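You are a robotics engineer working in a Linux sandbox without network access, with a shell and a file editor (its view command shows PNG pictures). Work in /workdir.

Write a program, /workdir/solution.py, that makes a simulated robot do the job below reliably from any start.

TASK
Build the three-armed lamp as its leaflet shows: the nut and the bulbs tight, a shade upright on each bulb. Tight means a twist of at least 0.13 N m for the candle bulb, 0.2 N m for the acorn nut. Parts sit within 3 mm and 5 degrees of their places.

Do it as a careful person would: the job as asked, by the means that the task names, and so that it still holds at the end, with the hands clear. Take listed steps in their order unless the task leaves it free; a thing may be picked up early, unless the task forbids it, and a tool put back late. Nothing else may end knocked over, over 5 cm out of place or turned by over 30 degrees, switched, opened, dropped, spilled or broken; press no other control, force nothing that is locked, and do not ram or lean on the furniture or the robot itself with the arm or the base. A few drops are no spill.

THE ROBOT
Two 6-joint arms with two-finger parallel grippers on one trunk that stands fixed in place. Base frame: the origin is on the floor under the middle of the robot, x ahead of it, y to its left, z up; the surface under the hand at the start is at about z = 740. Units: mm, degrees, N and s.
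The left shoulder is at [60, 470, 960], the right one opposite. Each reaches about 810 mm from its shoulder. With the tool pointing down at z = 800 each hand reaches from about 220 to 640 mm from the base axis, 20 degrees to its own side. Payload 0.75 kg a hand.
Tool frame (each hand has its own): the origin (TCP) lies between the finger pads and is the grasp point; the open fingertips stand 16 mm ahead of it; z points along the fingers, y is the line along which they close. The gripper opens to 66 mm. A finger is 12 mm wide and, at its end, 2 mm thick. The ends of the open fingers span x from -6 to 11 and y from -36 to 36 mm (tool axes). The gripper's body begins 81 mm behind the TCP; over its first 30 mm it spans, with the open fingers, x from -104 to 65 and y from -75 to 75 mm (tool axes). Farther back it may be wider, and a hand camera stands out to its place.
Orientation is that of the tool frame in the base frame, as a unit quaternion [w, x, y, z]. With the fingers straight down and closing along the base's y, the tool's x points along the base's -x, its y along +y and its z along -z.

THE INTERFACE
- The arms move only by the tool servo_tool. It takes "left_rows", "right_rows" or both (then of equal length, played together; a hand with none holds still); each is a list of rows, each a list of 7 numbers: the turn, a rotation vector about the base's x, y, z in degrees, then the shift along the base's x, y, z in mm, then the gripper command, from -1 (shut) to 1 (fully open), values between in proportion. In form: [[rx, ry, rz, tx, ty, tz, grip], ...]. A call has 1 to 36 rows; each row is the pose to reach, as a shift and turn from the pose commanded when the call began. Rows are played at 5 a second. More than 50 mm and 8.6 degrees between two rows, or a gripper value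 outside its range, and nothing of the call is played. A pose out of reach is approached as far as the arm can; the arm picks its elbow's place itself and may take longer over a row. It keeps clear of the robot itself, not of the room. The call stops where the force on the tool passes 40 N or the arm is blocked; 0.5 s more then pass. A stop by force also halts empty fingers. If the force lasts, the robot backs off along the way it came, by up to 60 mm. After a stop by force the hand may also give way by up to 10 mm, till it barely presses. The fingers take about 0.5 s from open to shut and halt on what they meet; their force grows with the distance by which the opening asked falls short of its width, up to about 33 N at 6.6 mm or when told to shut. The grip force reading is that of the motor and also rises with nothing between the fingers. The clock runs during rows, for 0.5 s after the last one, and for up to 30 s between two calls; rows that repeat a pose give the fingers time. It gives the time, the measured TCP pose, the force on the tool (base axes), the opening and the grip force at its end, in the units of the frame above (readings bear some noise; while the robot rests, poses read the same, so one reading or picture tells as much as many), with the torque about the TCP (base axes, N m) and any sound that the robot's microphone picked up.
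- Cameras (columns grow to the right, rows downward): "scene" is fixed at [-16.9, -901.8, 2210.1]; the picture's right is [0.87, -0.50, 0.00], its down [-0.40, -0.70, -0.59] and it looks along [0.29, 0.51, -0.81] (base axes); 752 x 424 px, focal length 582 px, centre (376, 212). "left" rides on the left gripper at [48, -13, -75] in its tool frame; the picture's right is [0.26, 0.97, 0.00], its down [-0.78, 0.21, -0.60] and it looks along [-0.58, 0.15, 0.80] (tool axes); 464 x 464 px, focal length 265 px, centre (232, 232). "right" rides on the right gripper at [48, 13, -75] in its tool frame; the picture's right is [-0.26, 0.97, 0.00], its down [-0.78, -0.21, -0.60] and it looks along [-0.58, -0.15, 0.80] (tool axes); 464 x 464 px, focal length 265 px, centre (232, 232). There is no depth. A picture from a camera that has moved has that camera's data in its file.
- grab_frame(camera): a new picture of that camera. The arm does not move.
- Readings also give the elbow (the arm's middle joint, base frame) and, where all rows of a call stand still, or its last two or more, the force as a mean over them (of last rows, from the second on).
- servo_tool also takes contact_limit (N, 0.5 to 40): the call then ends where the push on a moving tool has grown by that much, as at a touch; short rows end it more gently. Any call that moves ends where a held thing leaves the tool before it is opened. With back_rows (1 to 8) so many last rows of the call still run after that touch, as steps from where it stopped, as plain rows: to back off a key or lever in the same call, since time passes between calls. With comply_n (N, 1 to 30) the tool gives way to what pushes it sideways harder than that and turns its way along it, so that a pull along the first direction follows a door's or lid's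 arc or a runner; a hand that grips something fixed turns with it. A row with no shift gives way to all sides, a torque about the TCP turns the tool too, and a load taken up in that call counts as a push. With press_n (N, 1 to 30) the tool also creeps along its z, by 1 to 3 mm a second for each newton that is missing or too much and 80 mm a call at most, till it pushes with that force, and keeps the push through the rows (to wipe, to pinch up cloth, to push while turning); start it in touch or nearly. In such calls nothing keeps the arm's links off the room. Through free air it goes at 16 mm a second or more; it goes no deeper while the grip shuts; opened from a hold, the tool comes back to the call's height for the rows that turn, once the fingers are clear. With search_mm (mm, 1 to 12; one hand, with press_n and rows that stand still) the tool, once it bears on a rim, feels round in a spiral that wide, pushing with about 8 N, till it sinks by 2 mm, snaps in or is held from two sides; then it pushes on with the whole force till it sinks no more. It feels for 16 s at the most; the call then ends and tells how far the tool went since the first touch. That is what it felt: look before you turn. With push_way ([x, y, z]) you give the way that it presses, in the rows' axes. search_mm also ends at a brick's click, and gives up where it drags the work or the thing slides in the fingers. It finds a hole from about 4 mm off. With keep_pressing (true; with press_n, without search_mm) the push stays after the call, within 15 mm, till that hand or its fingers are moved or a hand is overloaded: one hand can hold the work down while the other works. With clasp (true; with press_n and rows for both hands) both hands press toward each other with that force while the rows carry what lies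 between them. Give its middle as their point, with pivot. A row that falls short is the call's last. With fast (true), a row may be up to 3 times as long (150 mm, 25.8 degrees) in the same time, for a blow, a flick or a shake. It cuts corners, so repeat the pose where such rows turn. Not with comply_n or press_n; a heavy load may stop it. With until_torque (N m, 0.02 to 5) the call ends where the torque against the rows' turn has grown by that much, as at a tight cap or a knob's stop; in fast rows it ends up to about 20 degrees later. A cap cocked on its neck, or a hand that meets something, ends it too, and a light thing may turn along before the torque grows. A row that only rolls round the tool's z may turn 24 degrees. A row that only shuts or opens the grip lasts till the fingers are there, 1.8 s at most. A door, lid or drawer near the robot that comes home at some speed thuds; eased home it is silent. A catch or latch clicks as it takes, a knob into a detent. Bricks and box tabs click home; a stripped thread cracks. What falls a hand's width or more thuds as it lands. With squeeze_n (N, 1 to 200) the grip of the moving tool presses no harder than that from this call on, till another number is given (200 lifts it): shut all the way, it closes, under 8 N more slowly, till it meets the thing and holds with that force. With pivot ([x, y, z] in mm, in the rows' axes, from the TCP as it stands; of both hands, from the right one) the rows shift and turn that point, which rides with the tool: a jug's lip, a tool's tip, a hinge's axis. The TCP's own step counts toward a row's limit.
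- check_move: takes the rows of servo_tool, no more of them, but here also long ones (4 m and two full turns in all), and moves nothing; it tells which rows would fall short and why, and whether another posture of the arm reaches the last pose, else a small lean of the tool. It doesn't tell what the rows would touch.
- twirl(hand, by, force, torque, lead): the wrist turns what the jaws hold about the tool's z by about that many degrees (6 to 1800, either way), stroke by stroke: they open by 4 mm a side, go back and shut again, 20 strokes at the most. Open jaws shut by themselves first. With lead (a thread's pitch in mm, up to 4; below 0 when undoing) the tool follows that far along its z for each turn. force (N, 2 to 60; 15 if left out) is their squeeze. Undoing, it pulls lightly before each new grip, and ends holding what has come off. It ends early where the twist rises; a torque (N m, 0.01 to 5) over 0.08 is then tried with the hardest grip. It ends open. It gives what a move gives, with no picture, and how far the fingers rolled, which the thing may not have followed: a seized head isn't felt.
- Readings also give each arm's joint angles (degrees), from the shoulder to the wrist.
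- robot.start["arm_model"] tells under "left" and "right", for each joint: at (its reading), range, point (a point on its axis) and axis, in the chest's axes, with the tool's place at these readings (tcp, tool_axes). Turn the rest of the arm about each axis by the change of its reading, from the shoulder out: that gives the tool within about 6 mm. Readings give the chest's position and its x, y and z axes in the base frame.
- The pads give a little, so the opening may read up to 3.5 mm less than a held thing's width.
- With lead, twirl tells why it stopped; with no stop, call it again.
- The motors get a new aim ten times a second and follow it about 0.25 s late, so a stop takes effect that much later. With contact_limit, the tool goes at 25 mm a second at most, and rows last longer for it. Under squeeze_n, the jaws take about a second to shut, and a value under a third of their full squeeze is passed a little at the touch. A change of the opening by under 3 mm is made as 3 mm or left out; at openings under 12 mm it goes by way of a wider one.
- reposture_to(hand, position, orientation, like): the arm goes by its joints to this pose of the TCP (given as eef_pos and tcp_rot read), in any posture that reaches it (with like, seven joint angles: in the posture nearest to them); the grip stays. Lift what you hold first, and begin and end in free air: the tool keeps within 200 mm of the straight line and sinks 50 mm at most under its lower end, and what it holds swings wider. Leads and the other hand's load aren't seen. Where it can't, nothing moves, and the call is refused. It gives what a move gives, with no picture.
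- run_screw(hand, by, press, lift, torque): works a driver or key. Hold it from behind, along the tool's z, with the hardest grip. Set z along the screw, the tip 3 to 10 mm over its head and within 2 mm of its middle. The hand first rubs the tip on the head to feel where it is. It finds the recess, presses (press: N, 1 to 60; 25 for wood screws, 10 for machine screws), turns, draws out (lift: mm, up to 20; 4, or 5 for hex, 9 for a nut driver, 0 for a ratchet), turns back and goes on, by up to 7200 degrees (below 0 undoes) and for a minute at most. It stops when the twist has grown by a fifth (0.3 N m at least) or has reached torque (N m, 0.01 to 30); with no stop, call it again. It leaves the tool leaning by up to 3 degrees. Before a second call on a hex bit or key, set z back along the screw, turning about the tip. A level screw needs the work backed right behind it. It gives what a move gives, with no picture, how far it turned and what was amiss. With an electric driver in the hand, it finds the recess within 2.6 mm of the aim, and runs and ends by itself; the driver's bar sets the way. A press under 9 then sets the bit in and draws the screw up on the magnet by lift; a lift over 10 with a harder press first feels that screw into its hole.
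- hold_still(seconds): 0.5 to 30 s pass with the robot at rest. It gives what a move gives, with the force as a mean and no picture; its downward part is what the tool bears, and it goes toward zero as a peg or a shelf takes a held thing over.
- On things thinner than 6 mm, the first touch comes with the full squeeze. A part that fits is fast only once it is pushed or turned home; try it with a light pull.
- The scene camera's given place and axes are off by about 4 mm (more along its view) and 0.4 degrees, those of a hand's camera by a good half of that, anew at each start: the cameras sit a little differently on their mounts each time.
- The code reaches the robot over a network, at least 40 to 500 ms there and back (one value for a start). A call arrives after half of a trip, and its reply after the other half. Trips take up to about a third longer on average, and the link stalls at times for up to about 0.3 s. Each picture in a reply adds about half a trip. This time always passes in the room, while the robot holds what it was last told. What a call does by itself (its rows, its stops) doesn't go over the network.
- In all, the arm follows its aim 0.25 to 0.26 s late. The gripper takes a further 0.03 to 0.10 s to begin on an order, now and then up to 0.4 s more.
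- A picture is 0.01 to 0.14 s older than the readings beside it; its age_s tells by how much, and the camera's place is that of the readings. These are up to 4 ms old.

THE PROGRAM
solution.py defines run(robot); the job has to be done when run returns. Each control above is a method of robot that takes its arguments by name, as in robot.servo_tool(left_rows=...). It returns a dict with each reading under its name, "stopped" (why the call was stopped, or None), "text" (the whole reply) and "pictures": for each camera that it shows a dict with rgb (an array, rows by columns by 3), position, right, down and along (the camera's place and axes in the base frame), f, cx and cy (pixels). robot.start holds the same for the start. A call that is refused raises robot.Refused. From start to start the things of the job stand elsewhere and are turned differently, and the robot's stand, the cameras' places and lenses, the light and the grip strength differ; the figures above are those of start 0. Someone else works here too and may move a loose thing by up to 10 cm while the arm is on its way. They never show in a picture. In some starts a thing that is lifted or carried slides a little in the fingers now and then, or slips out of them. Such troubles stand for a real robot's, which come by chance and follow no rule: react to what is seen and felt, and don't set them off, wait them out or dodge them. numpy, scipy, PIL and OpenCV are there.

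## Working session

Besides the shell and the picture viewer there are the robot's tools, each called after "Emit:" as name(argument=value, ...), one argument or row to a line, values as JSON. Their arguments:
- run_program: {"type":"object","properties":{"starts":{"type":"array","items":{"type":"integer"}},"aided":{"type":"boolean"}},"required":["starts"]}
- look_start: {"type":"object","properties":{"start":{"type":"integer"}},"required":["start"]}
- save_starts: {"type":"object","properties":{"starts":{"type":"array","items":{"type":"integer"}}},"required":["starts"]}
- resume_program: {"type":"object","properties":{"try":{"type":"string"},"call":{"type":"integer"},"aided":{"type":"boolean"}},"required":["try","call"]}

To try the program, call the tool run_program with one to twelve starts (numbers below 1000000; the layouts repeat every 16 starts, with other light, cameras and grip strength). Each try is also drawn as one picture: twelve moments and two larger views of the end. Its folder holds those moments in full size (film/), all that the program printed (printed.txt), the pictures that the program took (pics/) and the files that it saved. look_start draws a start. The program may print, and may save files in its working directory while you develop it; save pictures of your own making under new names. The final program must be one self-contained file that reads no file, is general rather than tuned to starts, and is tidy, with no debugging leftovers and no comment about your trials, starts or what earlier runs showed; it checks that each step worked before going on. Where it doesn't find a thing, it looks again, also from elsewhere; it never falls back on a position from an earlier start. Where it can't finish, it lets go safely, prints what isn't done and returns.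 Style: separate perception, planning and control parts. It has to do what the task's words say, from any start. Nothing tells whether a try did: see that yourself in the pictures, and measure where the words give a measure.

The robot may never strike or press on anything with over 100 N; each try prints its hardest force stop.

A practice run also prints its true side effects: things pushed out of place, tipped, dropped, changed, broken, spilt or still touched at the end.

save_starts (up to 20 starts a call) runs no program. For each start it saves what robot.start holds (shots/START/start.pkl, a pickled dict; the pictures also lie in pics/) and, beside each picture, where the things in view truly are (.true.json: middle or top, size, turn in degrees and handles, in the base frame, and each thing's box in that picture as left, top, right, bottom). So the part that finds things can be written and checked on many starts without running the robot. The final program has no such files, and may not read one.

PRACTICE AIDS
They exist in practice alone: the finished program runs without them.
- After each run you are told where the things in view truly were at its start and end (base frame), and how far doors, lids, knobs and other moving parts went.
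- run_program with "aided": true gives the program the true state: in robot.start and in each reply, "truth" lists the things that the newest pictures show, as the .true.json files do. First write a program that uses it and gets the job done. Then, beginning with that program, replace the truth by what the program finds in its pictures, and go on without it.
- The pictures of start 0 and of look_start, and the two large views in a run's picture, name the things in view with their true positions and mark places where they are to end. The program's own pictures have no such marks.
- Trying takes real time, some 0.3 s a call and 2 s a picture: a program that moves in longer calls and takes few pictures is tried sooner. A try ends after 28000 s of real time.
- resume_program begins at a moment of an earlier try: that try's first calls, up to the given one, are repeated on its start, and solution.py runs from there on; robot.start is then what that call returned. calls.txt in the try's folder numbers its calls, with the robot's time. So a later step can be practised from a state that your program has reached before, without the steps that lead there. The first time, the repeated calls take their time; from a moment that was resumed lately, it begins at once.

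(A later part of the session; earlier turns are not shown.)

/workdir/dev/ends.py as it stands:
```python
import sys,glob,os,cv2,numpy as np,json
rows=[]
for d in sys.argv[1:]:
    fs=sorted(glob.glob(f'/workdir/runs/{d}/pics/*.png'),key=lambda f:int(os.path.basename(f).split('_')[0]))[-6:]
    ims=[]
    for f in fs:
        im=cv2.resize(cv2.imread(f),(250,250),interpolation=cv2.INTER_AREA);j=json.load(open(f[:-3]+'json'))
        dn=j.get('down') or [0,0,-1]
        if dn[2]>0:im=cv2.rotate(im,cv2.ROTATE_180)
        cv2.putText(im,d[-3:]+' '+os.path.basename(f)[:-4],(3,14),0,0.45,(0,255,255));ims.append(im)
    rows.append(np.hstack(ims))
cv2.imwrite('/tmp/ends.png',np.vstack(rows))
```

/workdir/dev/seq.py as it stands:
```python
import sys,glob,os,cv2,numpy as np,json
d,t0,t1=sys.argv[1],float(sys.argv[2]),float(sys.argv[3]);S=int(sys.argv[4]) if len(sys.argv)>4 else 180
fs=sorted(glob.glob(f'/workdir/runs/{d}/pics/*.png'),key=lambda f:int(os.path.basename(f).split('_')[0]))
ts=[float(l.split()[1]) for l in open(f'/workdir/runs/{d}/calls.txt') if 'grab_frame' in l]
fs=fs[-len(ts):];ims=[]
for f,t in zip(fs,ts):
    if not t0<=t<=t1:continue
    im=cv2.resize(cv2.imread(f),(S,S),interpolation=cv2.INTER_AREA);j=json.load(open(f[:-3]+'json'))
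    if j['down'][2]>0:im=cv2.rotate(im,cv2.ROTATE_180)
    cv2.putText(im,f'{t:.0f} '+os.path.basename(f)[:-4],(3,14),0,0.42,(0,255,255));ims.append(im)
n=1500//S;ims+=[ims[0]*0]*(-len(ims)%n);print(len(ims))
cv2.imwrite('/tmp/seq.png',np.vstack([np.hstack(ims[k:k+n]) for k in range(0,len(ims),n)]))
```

View /tmp/sleeves.png

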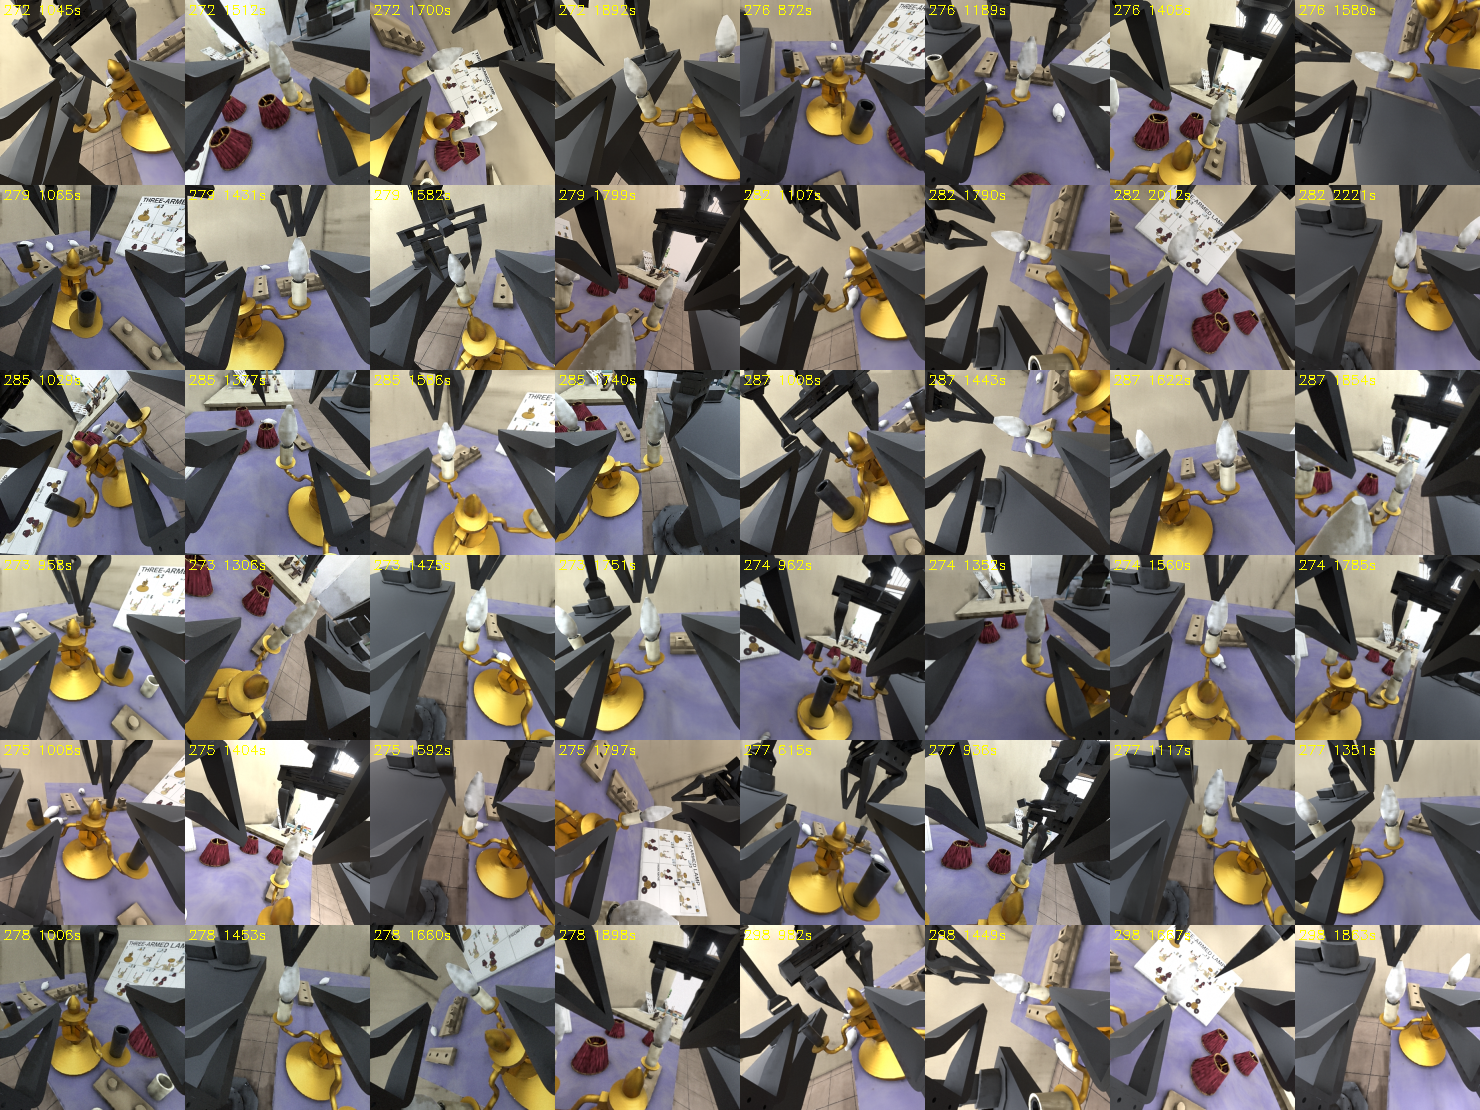

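View /tmp/seq.png

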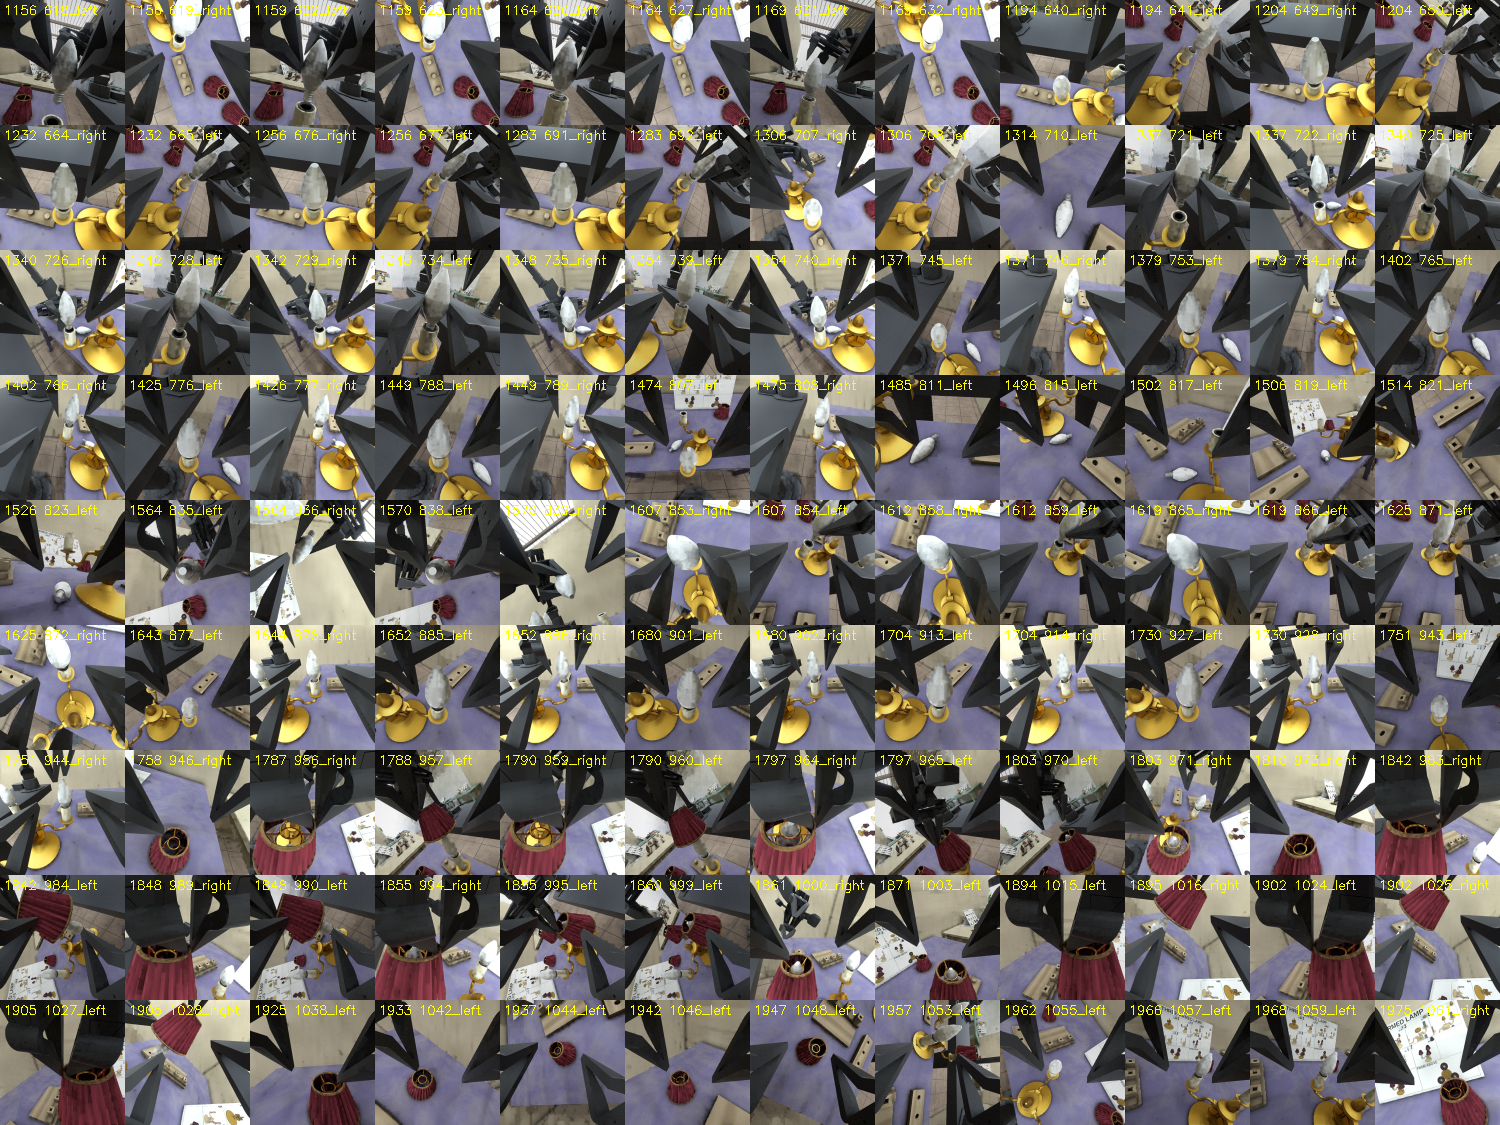

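Emit:
run_program(
  starts=[280,281,283,284,286],
  aided=false,
)

```text
start 280: the program ran to its end; ended at 1670 s after 897 calls; force stops 0; side effects: none; picture: runs/042_start280/film.png
truly, at the start (base frame, mm): lamp column middle [487.0, 8.0, 807.0], turned -95.0 degrees; lamp arm middle [444.0, 269.0, 805.0], turned 90.0 degrees; candle sleeve middle [533.0, -288.0, 764.0], turned -101.0 degrees; small red shade middle [573.0, -167.0, 778.0], turned 64.0 degrees; lamp arm middle [510.0, 269.0, 805.0], turned 90.0 degrees; candle sleeve middle [313.0, -81.0, 764.0], turned 45.0 degrees; small red shade middle [538.0, -428.0, 778.0], turned 93.0 degrees; lamp arm middle [512.0, 136.0, 783.0], turned -14.0 degrees; candle sleeve middle [367.0, -382.0, 764.0], turned 70.0 degrees; small red shade middle [431.0, -292.0, 778.0], turned -92.0 degrees; column cover middle [454.0, -133.0, 748.0], turned -178.0 degrees; candle bulb middle [409.0, 415.0, 757.0], turned 35.0 degrees; candle bulb middle [570.0, 411.0, 757.0], turned -34.0 degrees; candle bulb middle [635.0, -3.0, 757.0], turned 174.0 degrees; acorn nut middle [343.0, -18.0, 753.0], turned -97.0 degrees; sleeve board middle [320.0, -235.0, 753.0], turned -90.0 degrees
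truly, at the end (base frame, mm): lamp column middle [318.0, 83.0, 807.0], turned -92.0 degrees; small red shade middle [429.0, 82.0, 928.0], turned 88.0 degrees; lamp arm middle [286.0, 149.0, 847.0], turned 116.0 degrees; small red shade middle [259.0, -9.0, 927.0], turned 147.0 degrees; lamp arm middle [391.0, 82.0, 846.0], turned -1.0 degrees; small red shade middle [270.0, 182.0, 927.0], turned 76.0 degrees; column cover middle [318.0, 84.0, 857.0], turned 139.0 degrees; candle bulb middle [269.0, 182.0, 918.0], turned 77.0 degrees; candle bulb middle [259.0, -9.0, 918.0], turned -149.0 degrees; candle bulb middle [429.0, 82.0, 918.0], turned -44.0 degrees; acorn nut middle [318.0, 83.0, 883.0], turned -112.0 degrees; bulb rack middle [335.0, 290.0, 751.0], turned -90.0 degrees; sleeve board middle [320.0, -235.0, 753.0], turned -90.0 degrees; arm rack middle [509.0, 262.0, 767.0], turned 90.0 degrees
The lamp is built.

start 281: the program ran to its end; ended at 2136 s after 1092 calls; force stops 0; side effects: none; picture: runs/042_start281/film.png
truly, at the start (base frame, mm): lamp column middle [578.0, 5.0, 807.0], turned -100.0 degrees; lamp arm middle [427.0, -38.0, 783.0], turned 90.0 degrees; candle sleeve middle [355.0, 122.0, 764.0], turned -10.0 degrees; small red shade middle [577.0, -231.0, 778.0], turned -103.0 degrees; lamp arm middle [508.0, 372.0, 758.0], turned -151.0 degrees; candle sleeve middle [443.0, -214.0, 764.0], turned 168.0 degrees; small red shade middle [621.0, -408.0, 778.0], turned 76.0 degrees; lamp arm middle [583.0, 248.0, 768.0], turned 153.0 degrees; candle sleeve middle [510.0, -440.0, 764.0], turned -55.0 degrees; small red shade middle [378.0, -429.0, 778.0], turned -2.0 degrees; column cover middle [329.0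, -22.0, 748.0], turned 123.0 degrees; candle bulb middle [328.0, 335.0, 789.0], turned -87.0 degrees; candle bulb middle [363.0, 480.0, 757.0], turned 18.0 degrees; candle bulb middle [378.0, 63.0, 757.0], turned 104.0 degrees; acorn nut middle [259.0, 108.0, 753.0], turned -108.0 degrees; bulb rack middle [331.0, 269.0, 751.0], turned -87.0 degrees
truly, at the end (base frame, mm): lamp column middle [332.0, -10.0, 807.0], turned -49.0 degrees; lamp arm middle [388.0, 36.0, 846.0], turned 39.0 degrees; small red shade middle [418.0, 60.0, 928.0], turned -87.0 degrees; lamp arm middle [263.0, 15.0, 847.0], turned 160.0 degrees; small red shade middle [353.0, -118.0, 927.0], turned 43.0 degrees; lamp arm middle [346.0, -82.0, 846.0], turned -79.0 degrees; small red shade middle [229.0, 27.0, 928.0], turned 119.0 degrees; column cover middle [332.0, -10.0, 857.0], turned 175.0 degrees; candle bulb middle [229.0, 28.0, 918.0], turned -132.0 degrees; candle bulb middle [353.0, -118.0, 918.0], turned 98.0 degrees; candle bulb middle [417.0, 60.0, 918.0], turned 115.0 degrees; acorn nut middle [332.0, -10.0, 883.0], turned 85.0 degrees; bulb rack middle [331.0, 269.0, 751.0], turned -87.0 degrees; sleeve board middle [320.0, -235.0, 753.0], turned -90.0 degrees; arm rack middle [507.0, 264.0, 767.0], turned 86.0 degrees
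Trying again: the arm is not where it should be
Trying again: the bulb could not be lined up
The lamp is built.

start 283: the program ran to its end; ended at 2024 s after 1099 calls; force stops 0; side effects: none; picture: runs/042_start283/film.png
truly, at the start (base frame, mm): lamp column middle [536.0, 32.0, 807.0], turned -179.0 degrees; lamp arm middle [484.0, 478.0, 783.0], turned 7.0 degrees; candle sleeve middle [311.0, -259.0, 764.0], turned 52.0 degrees; small red shade middle [638.0, -195.0, 778.0], turned 68.0 degrees; lamp arm middle [597.0, 221.0, 764.0], turned -20.0 degrees; candle sleeve middle [508.0, -91.0, 764.0], turned -99.0 degrees; small red shade middle [543.0, -419.0, 778.0], turned -143.0 degrees; lamp arm middle [545.0, 395.0, 766.0], turned -72.0 degrees; candle sleeve middle [315.0, -52.0, 764.0], turned -87.0 degrees; small red shade middle [478.0, -260.0, 778.0], turned -84.0 degrees; column cover middle [344.0, 54.0, 748.0], turned 72.0 degrees; candle bulb middle [352.0, 436.0, 789.0], turned -94.0 degrees; candle bulb middle [459.0, 186.0, 757.0], turned 80.0 degrees; candle bulb middle [352.0, 139.0, 757.0], turned -68.0 degrees; acorn nut middle [307.0, -100.0, 753.0], turned -93.0 degrees; sleeve board middle [370.0, -185.0, 753.0], turned -90.0 degrees
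truly, at the end (base frame, mm): lamp column middle [375.0, 16.0, 807.0], turned -173.0 degrees; lamp arm middle [435.0, 59.0, 847.0], turned 35.0 degrees; candle sleeve middle [274.0, 59.0, 867.0], turned 20.0 degrees; small red shade middle [274.0, 59.0, 928.0], turned -149.0 degrees; lamp arm middle [308.0, 45.0, 846.0], turned 157.0 degrees; candle sleeve middle [466.0, 80.0, 867.0], turned -146.0 degrees; small red shade middle [387.0, -93.0, 927.0], turned -127.0 degrees; lamp arm middle [383.0, -56.0, 846.0], turned -84.0 degrees; candle sleeve middle [387.0, -93.0, 867.0], turned -58.0 degrees; small red shade middle [465.0, 80.0, 927.0], turned -76.0 degrees; column cover middle [375.0, 16.0, 857.0], turned 11.0 degrees; candle bulb middle [387.0, -93.0, 918.0], turned -63.0 degrees; candle bulb middle [274.0, 59.0, 918.0], turned 72.0 degrees; candle bulb middle [465.0, 80.0, 918.0], turned 101.0 degrees; acorn nut middle [375.0, 16.0, 883.0], turned -58.0 degrees; bulb rack middle [347.0, 370.0, 751.0], turned -93.0 degrees
Trying again: the nut does not go into its place
The lamp is built.

start 284: the program ran to its end; ended at 1726 s after 885 calls; force stops 0; side effects: none; picture: runs/042_start284/film.png
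truly, at the start (base frame, mm): lamp column middle [463.0, -27.0, 807.0], turned -94.0 degrees; lamp arm middle [374.0, 273.0, 805.0], turned 95.0 degrees; candle sleeve middle [476.0, -301.0, 764.0], turned 6.0 degrees; small red shade middle [569.0, -181.0, 778.0], turned 6.0 degrees; lamp arm middle [440.0, 279.0, 805.0], turned 95.0 degrees; candle sleeve middle [311.0, 70.0, 764.0], turned 144.0 degrees; small red shade middle [619.0, -357.0, 778.0], turned -5.0 degrees; lamp arm middle [561.0, 322.0, 784.0], turned 51.0 degrees; candle sleeve middle [217.0, -171.0, 764.0], turned 158.0 degrees; small red shade middle [413.0, -408.0, 778.0], turned 91.0 degrees; column cover middle [387.0, -220.0, 748.0], turned 122.0 degrees; candle bulb middle [367.0, 506.0, 757.0], turned 10.0 degrees; candle bulb middle [400.0, 418.0, 757.0], turned 101.0 degrees; candle bulb middle [596.0, 67.0, 757.0], turned 30.0 degrees; acorn nut middle [364.0, 87.0, 753.0], turned 75.0 degrees; arm rack middle [440.0, 273.0, 767.0], turned 95.0 degrees
truly, at the end (base frame, mm): lamp column middle [324.0, -39.0, 807.0], turned -111.0 degrees; lamp arm middle [392.0, -65.0, 847.0], turned -21.0 degrees; small red shade middle [311.0, 70.0, 927.0], turned 20.0 degrees; lamp arm middle [265.0, -82.0, 846.0], turned -144.0 degrees; small red shade middle [426.0, -78.0, 928.0], turned 36.0 degrees; lamp arm middle [315.0, 34.0, 846.0], turned 96.0 degrees; small red shade middle [235.0, -105.0, 928.0], turned 108.0 degrees; column cover middle [324.0, -39.0, 857.0], turned -10.0 degrees; candle bulb middle [426.0, -78.0, 918.0], turned 114.0 degrees; candle bulb middle [311.0, 71.0, 918.0], turned 57.0 degrees; candle bulb middle [236.0, -104.0, 918.0], turned -149.0 degrees; acorn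 nut middle [324.0, -39.0, 883.0], turned 22.0 degrees; bulb rack middle [285.0, 290.0, 751.0], turned -90.0 degrees; sleeve board middle [270.0, -235.0, 753.0], turned -90.0 degrees; arm rack middle [440.0, 274.0, 767.0], turned 95.0 degrees
Trying again: the column is not where it was
The lamp is built.

start 286: the program ran to its end; ended at 1762 s after 931 calls; force stops 0; side effects: none; picture: runs/042_start286/film.png
truly, at the start (base frame, mm): lamp column middle [574.0, -35.0, 807.0], turned -18.0 degrees; lamp arm middle [335.0, 464.0, 783.0], turned -145.0 degrees; candle sleeve middle [422.0, -187.0, 764.0], turned 24.0 degrees; small red shade middle [564.0, -223.0, 778.0], turned -71.0 degrees; lamp arm middle [478.0, 171.0, 764.0], turned -20.0 degrees; candle sleeve middle [395.0, -410.0, 764.0], turned -167.0 degrees; small red shade middle [647.0, -410.0, 778.0], turned 26.0 degrees; lamp arm middle [596.0, 326.0, 766.0], turned -119.0 degrees; candle sleeve middle [269.0, -217.0, 764.0], turned -106.0 degrees; small red shade middle [430.0, -300.0, 778.0], turned -90.0 degrees; column cover middle [306.0, -74.0, 748.0], turned -17.0 degrees; candle bulb middle [298.0, 67.0, 757.0], turned -130.0 degrees; candle bulb middle [533.0, 427.0, 757.0], turned -129.0 degrees; candle bulb middle [409.0, 60.0, 757.0], turned -108.0 degrees; acorn nut middle [286.0, -364.0, 753.0], turned 116.0 degrees; sleeve board middle [315.0, -221.0, 753.0], turned -78.0 degrees
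truly, at the end (base frame, mm): lamp column middle [339.0, -16.0, 807.0], turned -20.0 degrees; lamp arm middle [266.0, -27.0, 847.0], turned -171.0 degrees; small red shade middle [410.0, -100.0, 928.0], turned -52.0 degrees; lamp arm middle [365.0, 52.0, 846.0], turned 68.0 degrees; small red shade middle [379.0, 87.0, 927.0], turned 70.0 degrees; lamp arm middle [386.0, -72.0, 846.0], turned -50.0 degrees; small red shade middle [230.0, -33.0, 927.0], turned -124.0 degrees; column cover middle [339.0, -16.0, 857.0], turned 118.0 degrees; candle bulb middle [410.0, -100.0, 918.0], turned -7.0 degrees; candle bulb middle [379.0, 86.0, 918.0], turned 69.0 degrees; candle bulb middle [230.0, -33.0, 918.0], turned 93.0 degrees; acorn nut middle [339.0, -16.0, 883.0], turned -137.0 degrees; bulb rack middle [328.0, 318.0, 751.0], turned -90.0 degrees; sleeve board middle [315.0, -221.0, 753.0], turned -78.0 degrees; arm rack middle [515.0, 262.0, 767.0], turned 91.0 degrees
The lamp is built.
```

```bash
cd /workdir && md5sum solution.py final.py runs/04[012]_start*/solution.py | awk '{print $1}' | sort | uniq -c; R=$(cd runs; ls -d 042_*); python dev/ends.py $R; python dev/sleeves.py $R; cat runs/04[012]_start*/printed.txt | cut -c1-90 | sort | uniq -c | sort -rn; grep -lc "Trying" runs/04[012]_start*/printed.txt | wc -l; python dev/seq.py 042_start283 650 1000 150
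```

```text
     19 ff25b620409f64b24303b17795b454a9
     17 The lamp is built.
      4 Trying again: the nut is not where it should be
      4 Trying again: the left hand did not get its grip
      3 Trying again: the arm is not where it should be
      2 Trying again: the right hand did not get its grip
      1 Trying again: the sleeve cannot go to its place as it sits in the hand
      1 Trying again: the shade is not where it should be
      1 Trying again: the right arm was stopped on its way: stopped in row 11 (right hand): the he
      1 Trying again: the nut is not where it was
      1 Trying again: the nut does not go into its place
      1 Trying again: the nut did not stay in its place
      1 Trying again: the lamp is not where it was
      1 Trying again: the column is not where it was
      1 Trying again: the bulb is not where it was
      1 Trying again: the bulb could not be lined up
      1 Trying again: the arm is not where it was
      1 Trying again: no way was found for the right arm
11
50
```

View /tmp/ends.png

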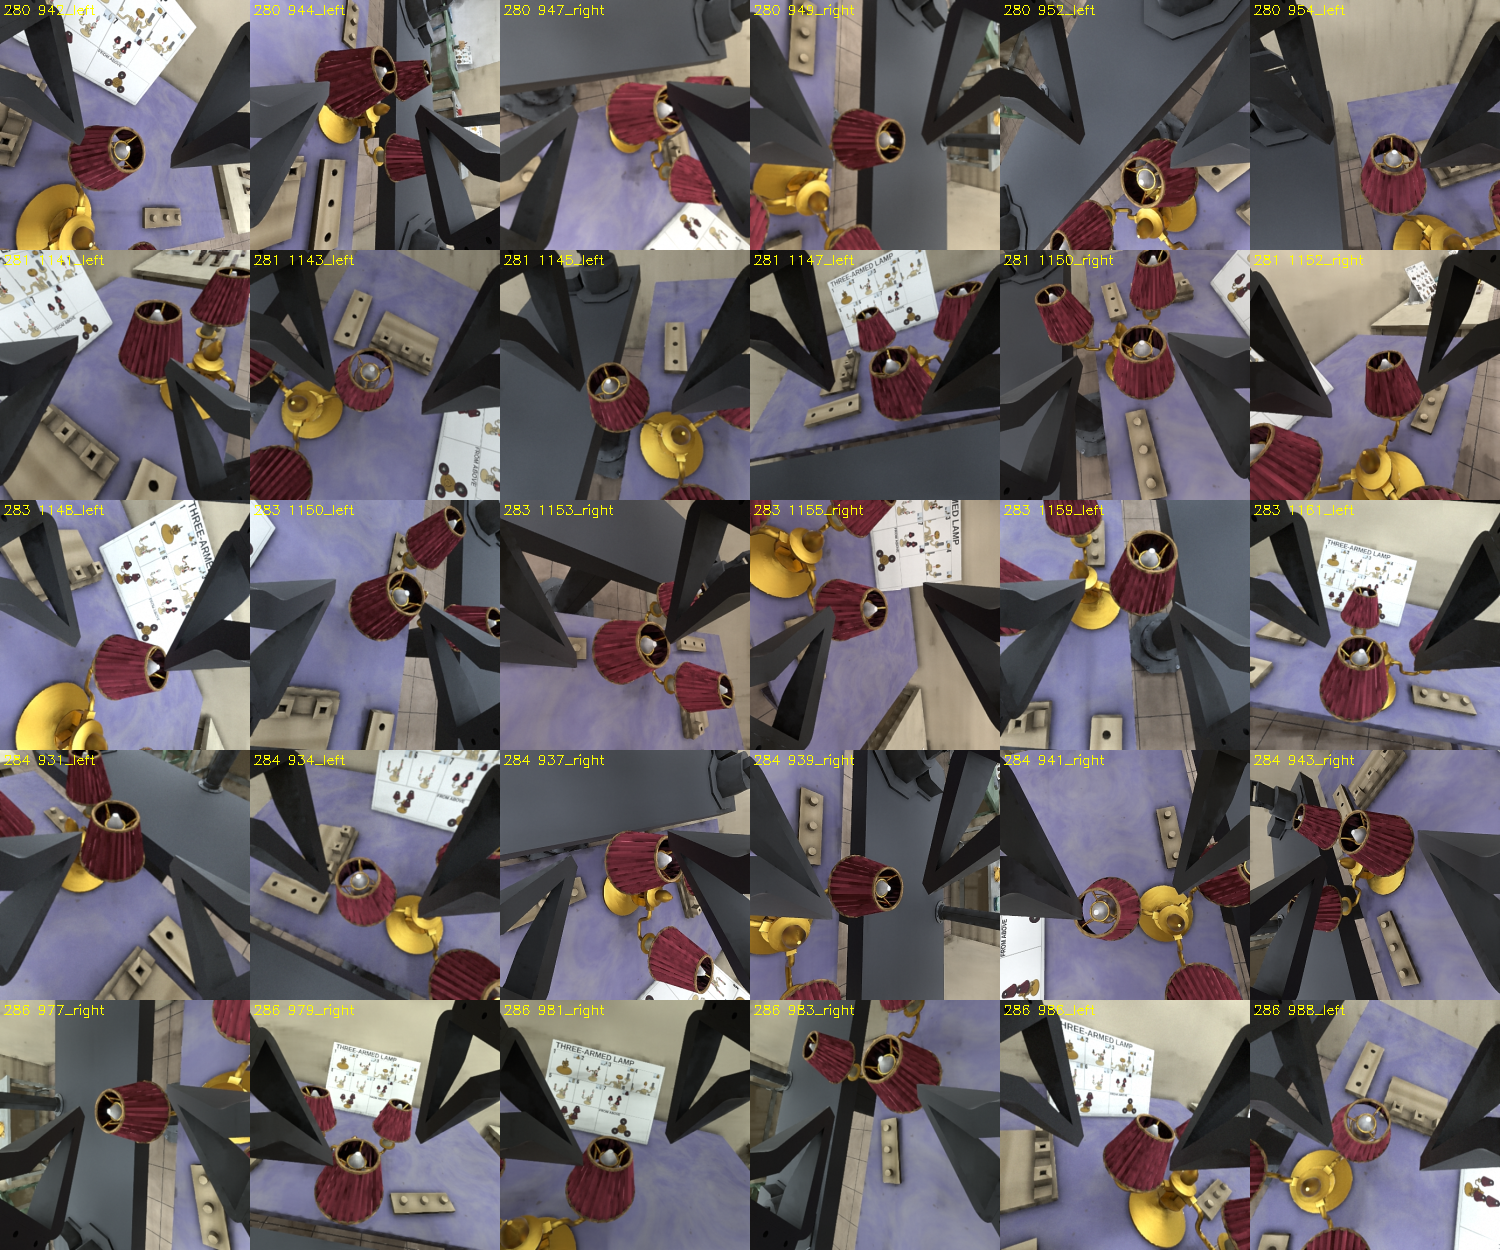

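View /tmp/sleeves.png

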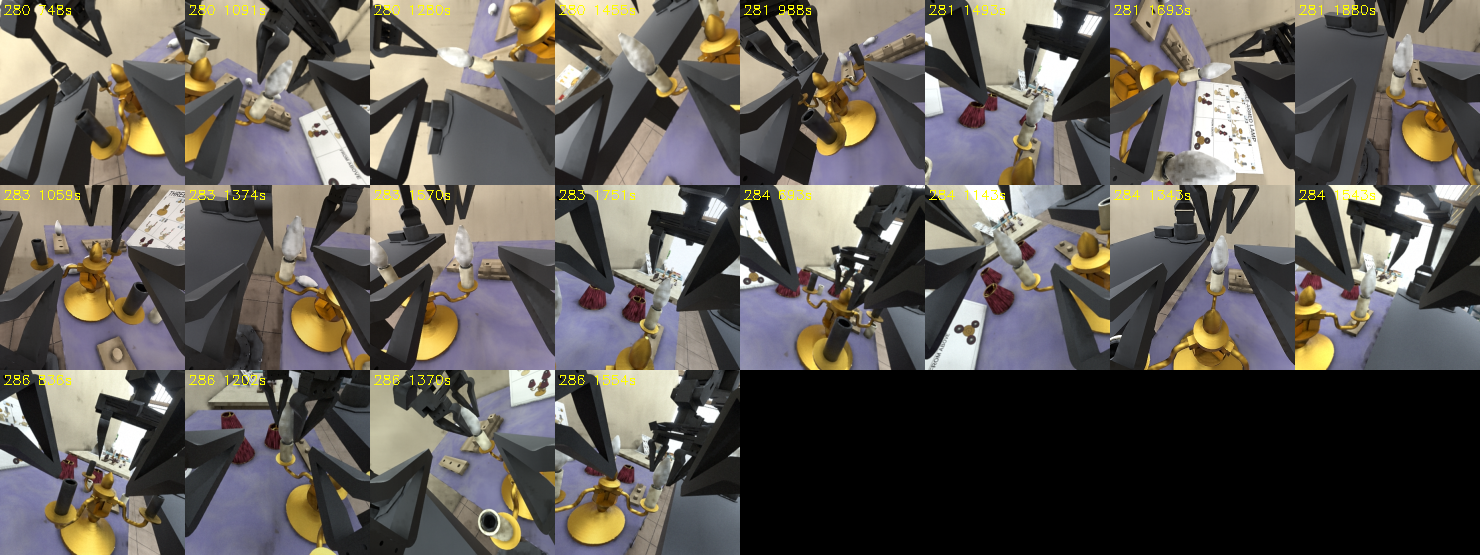

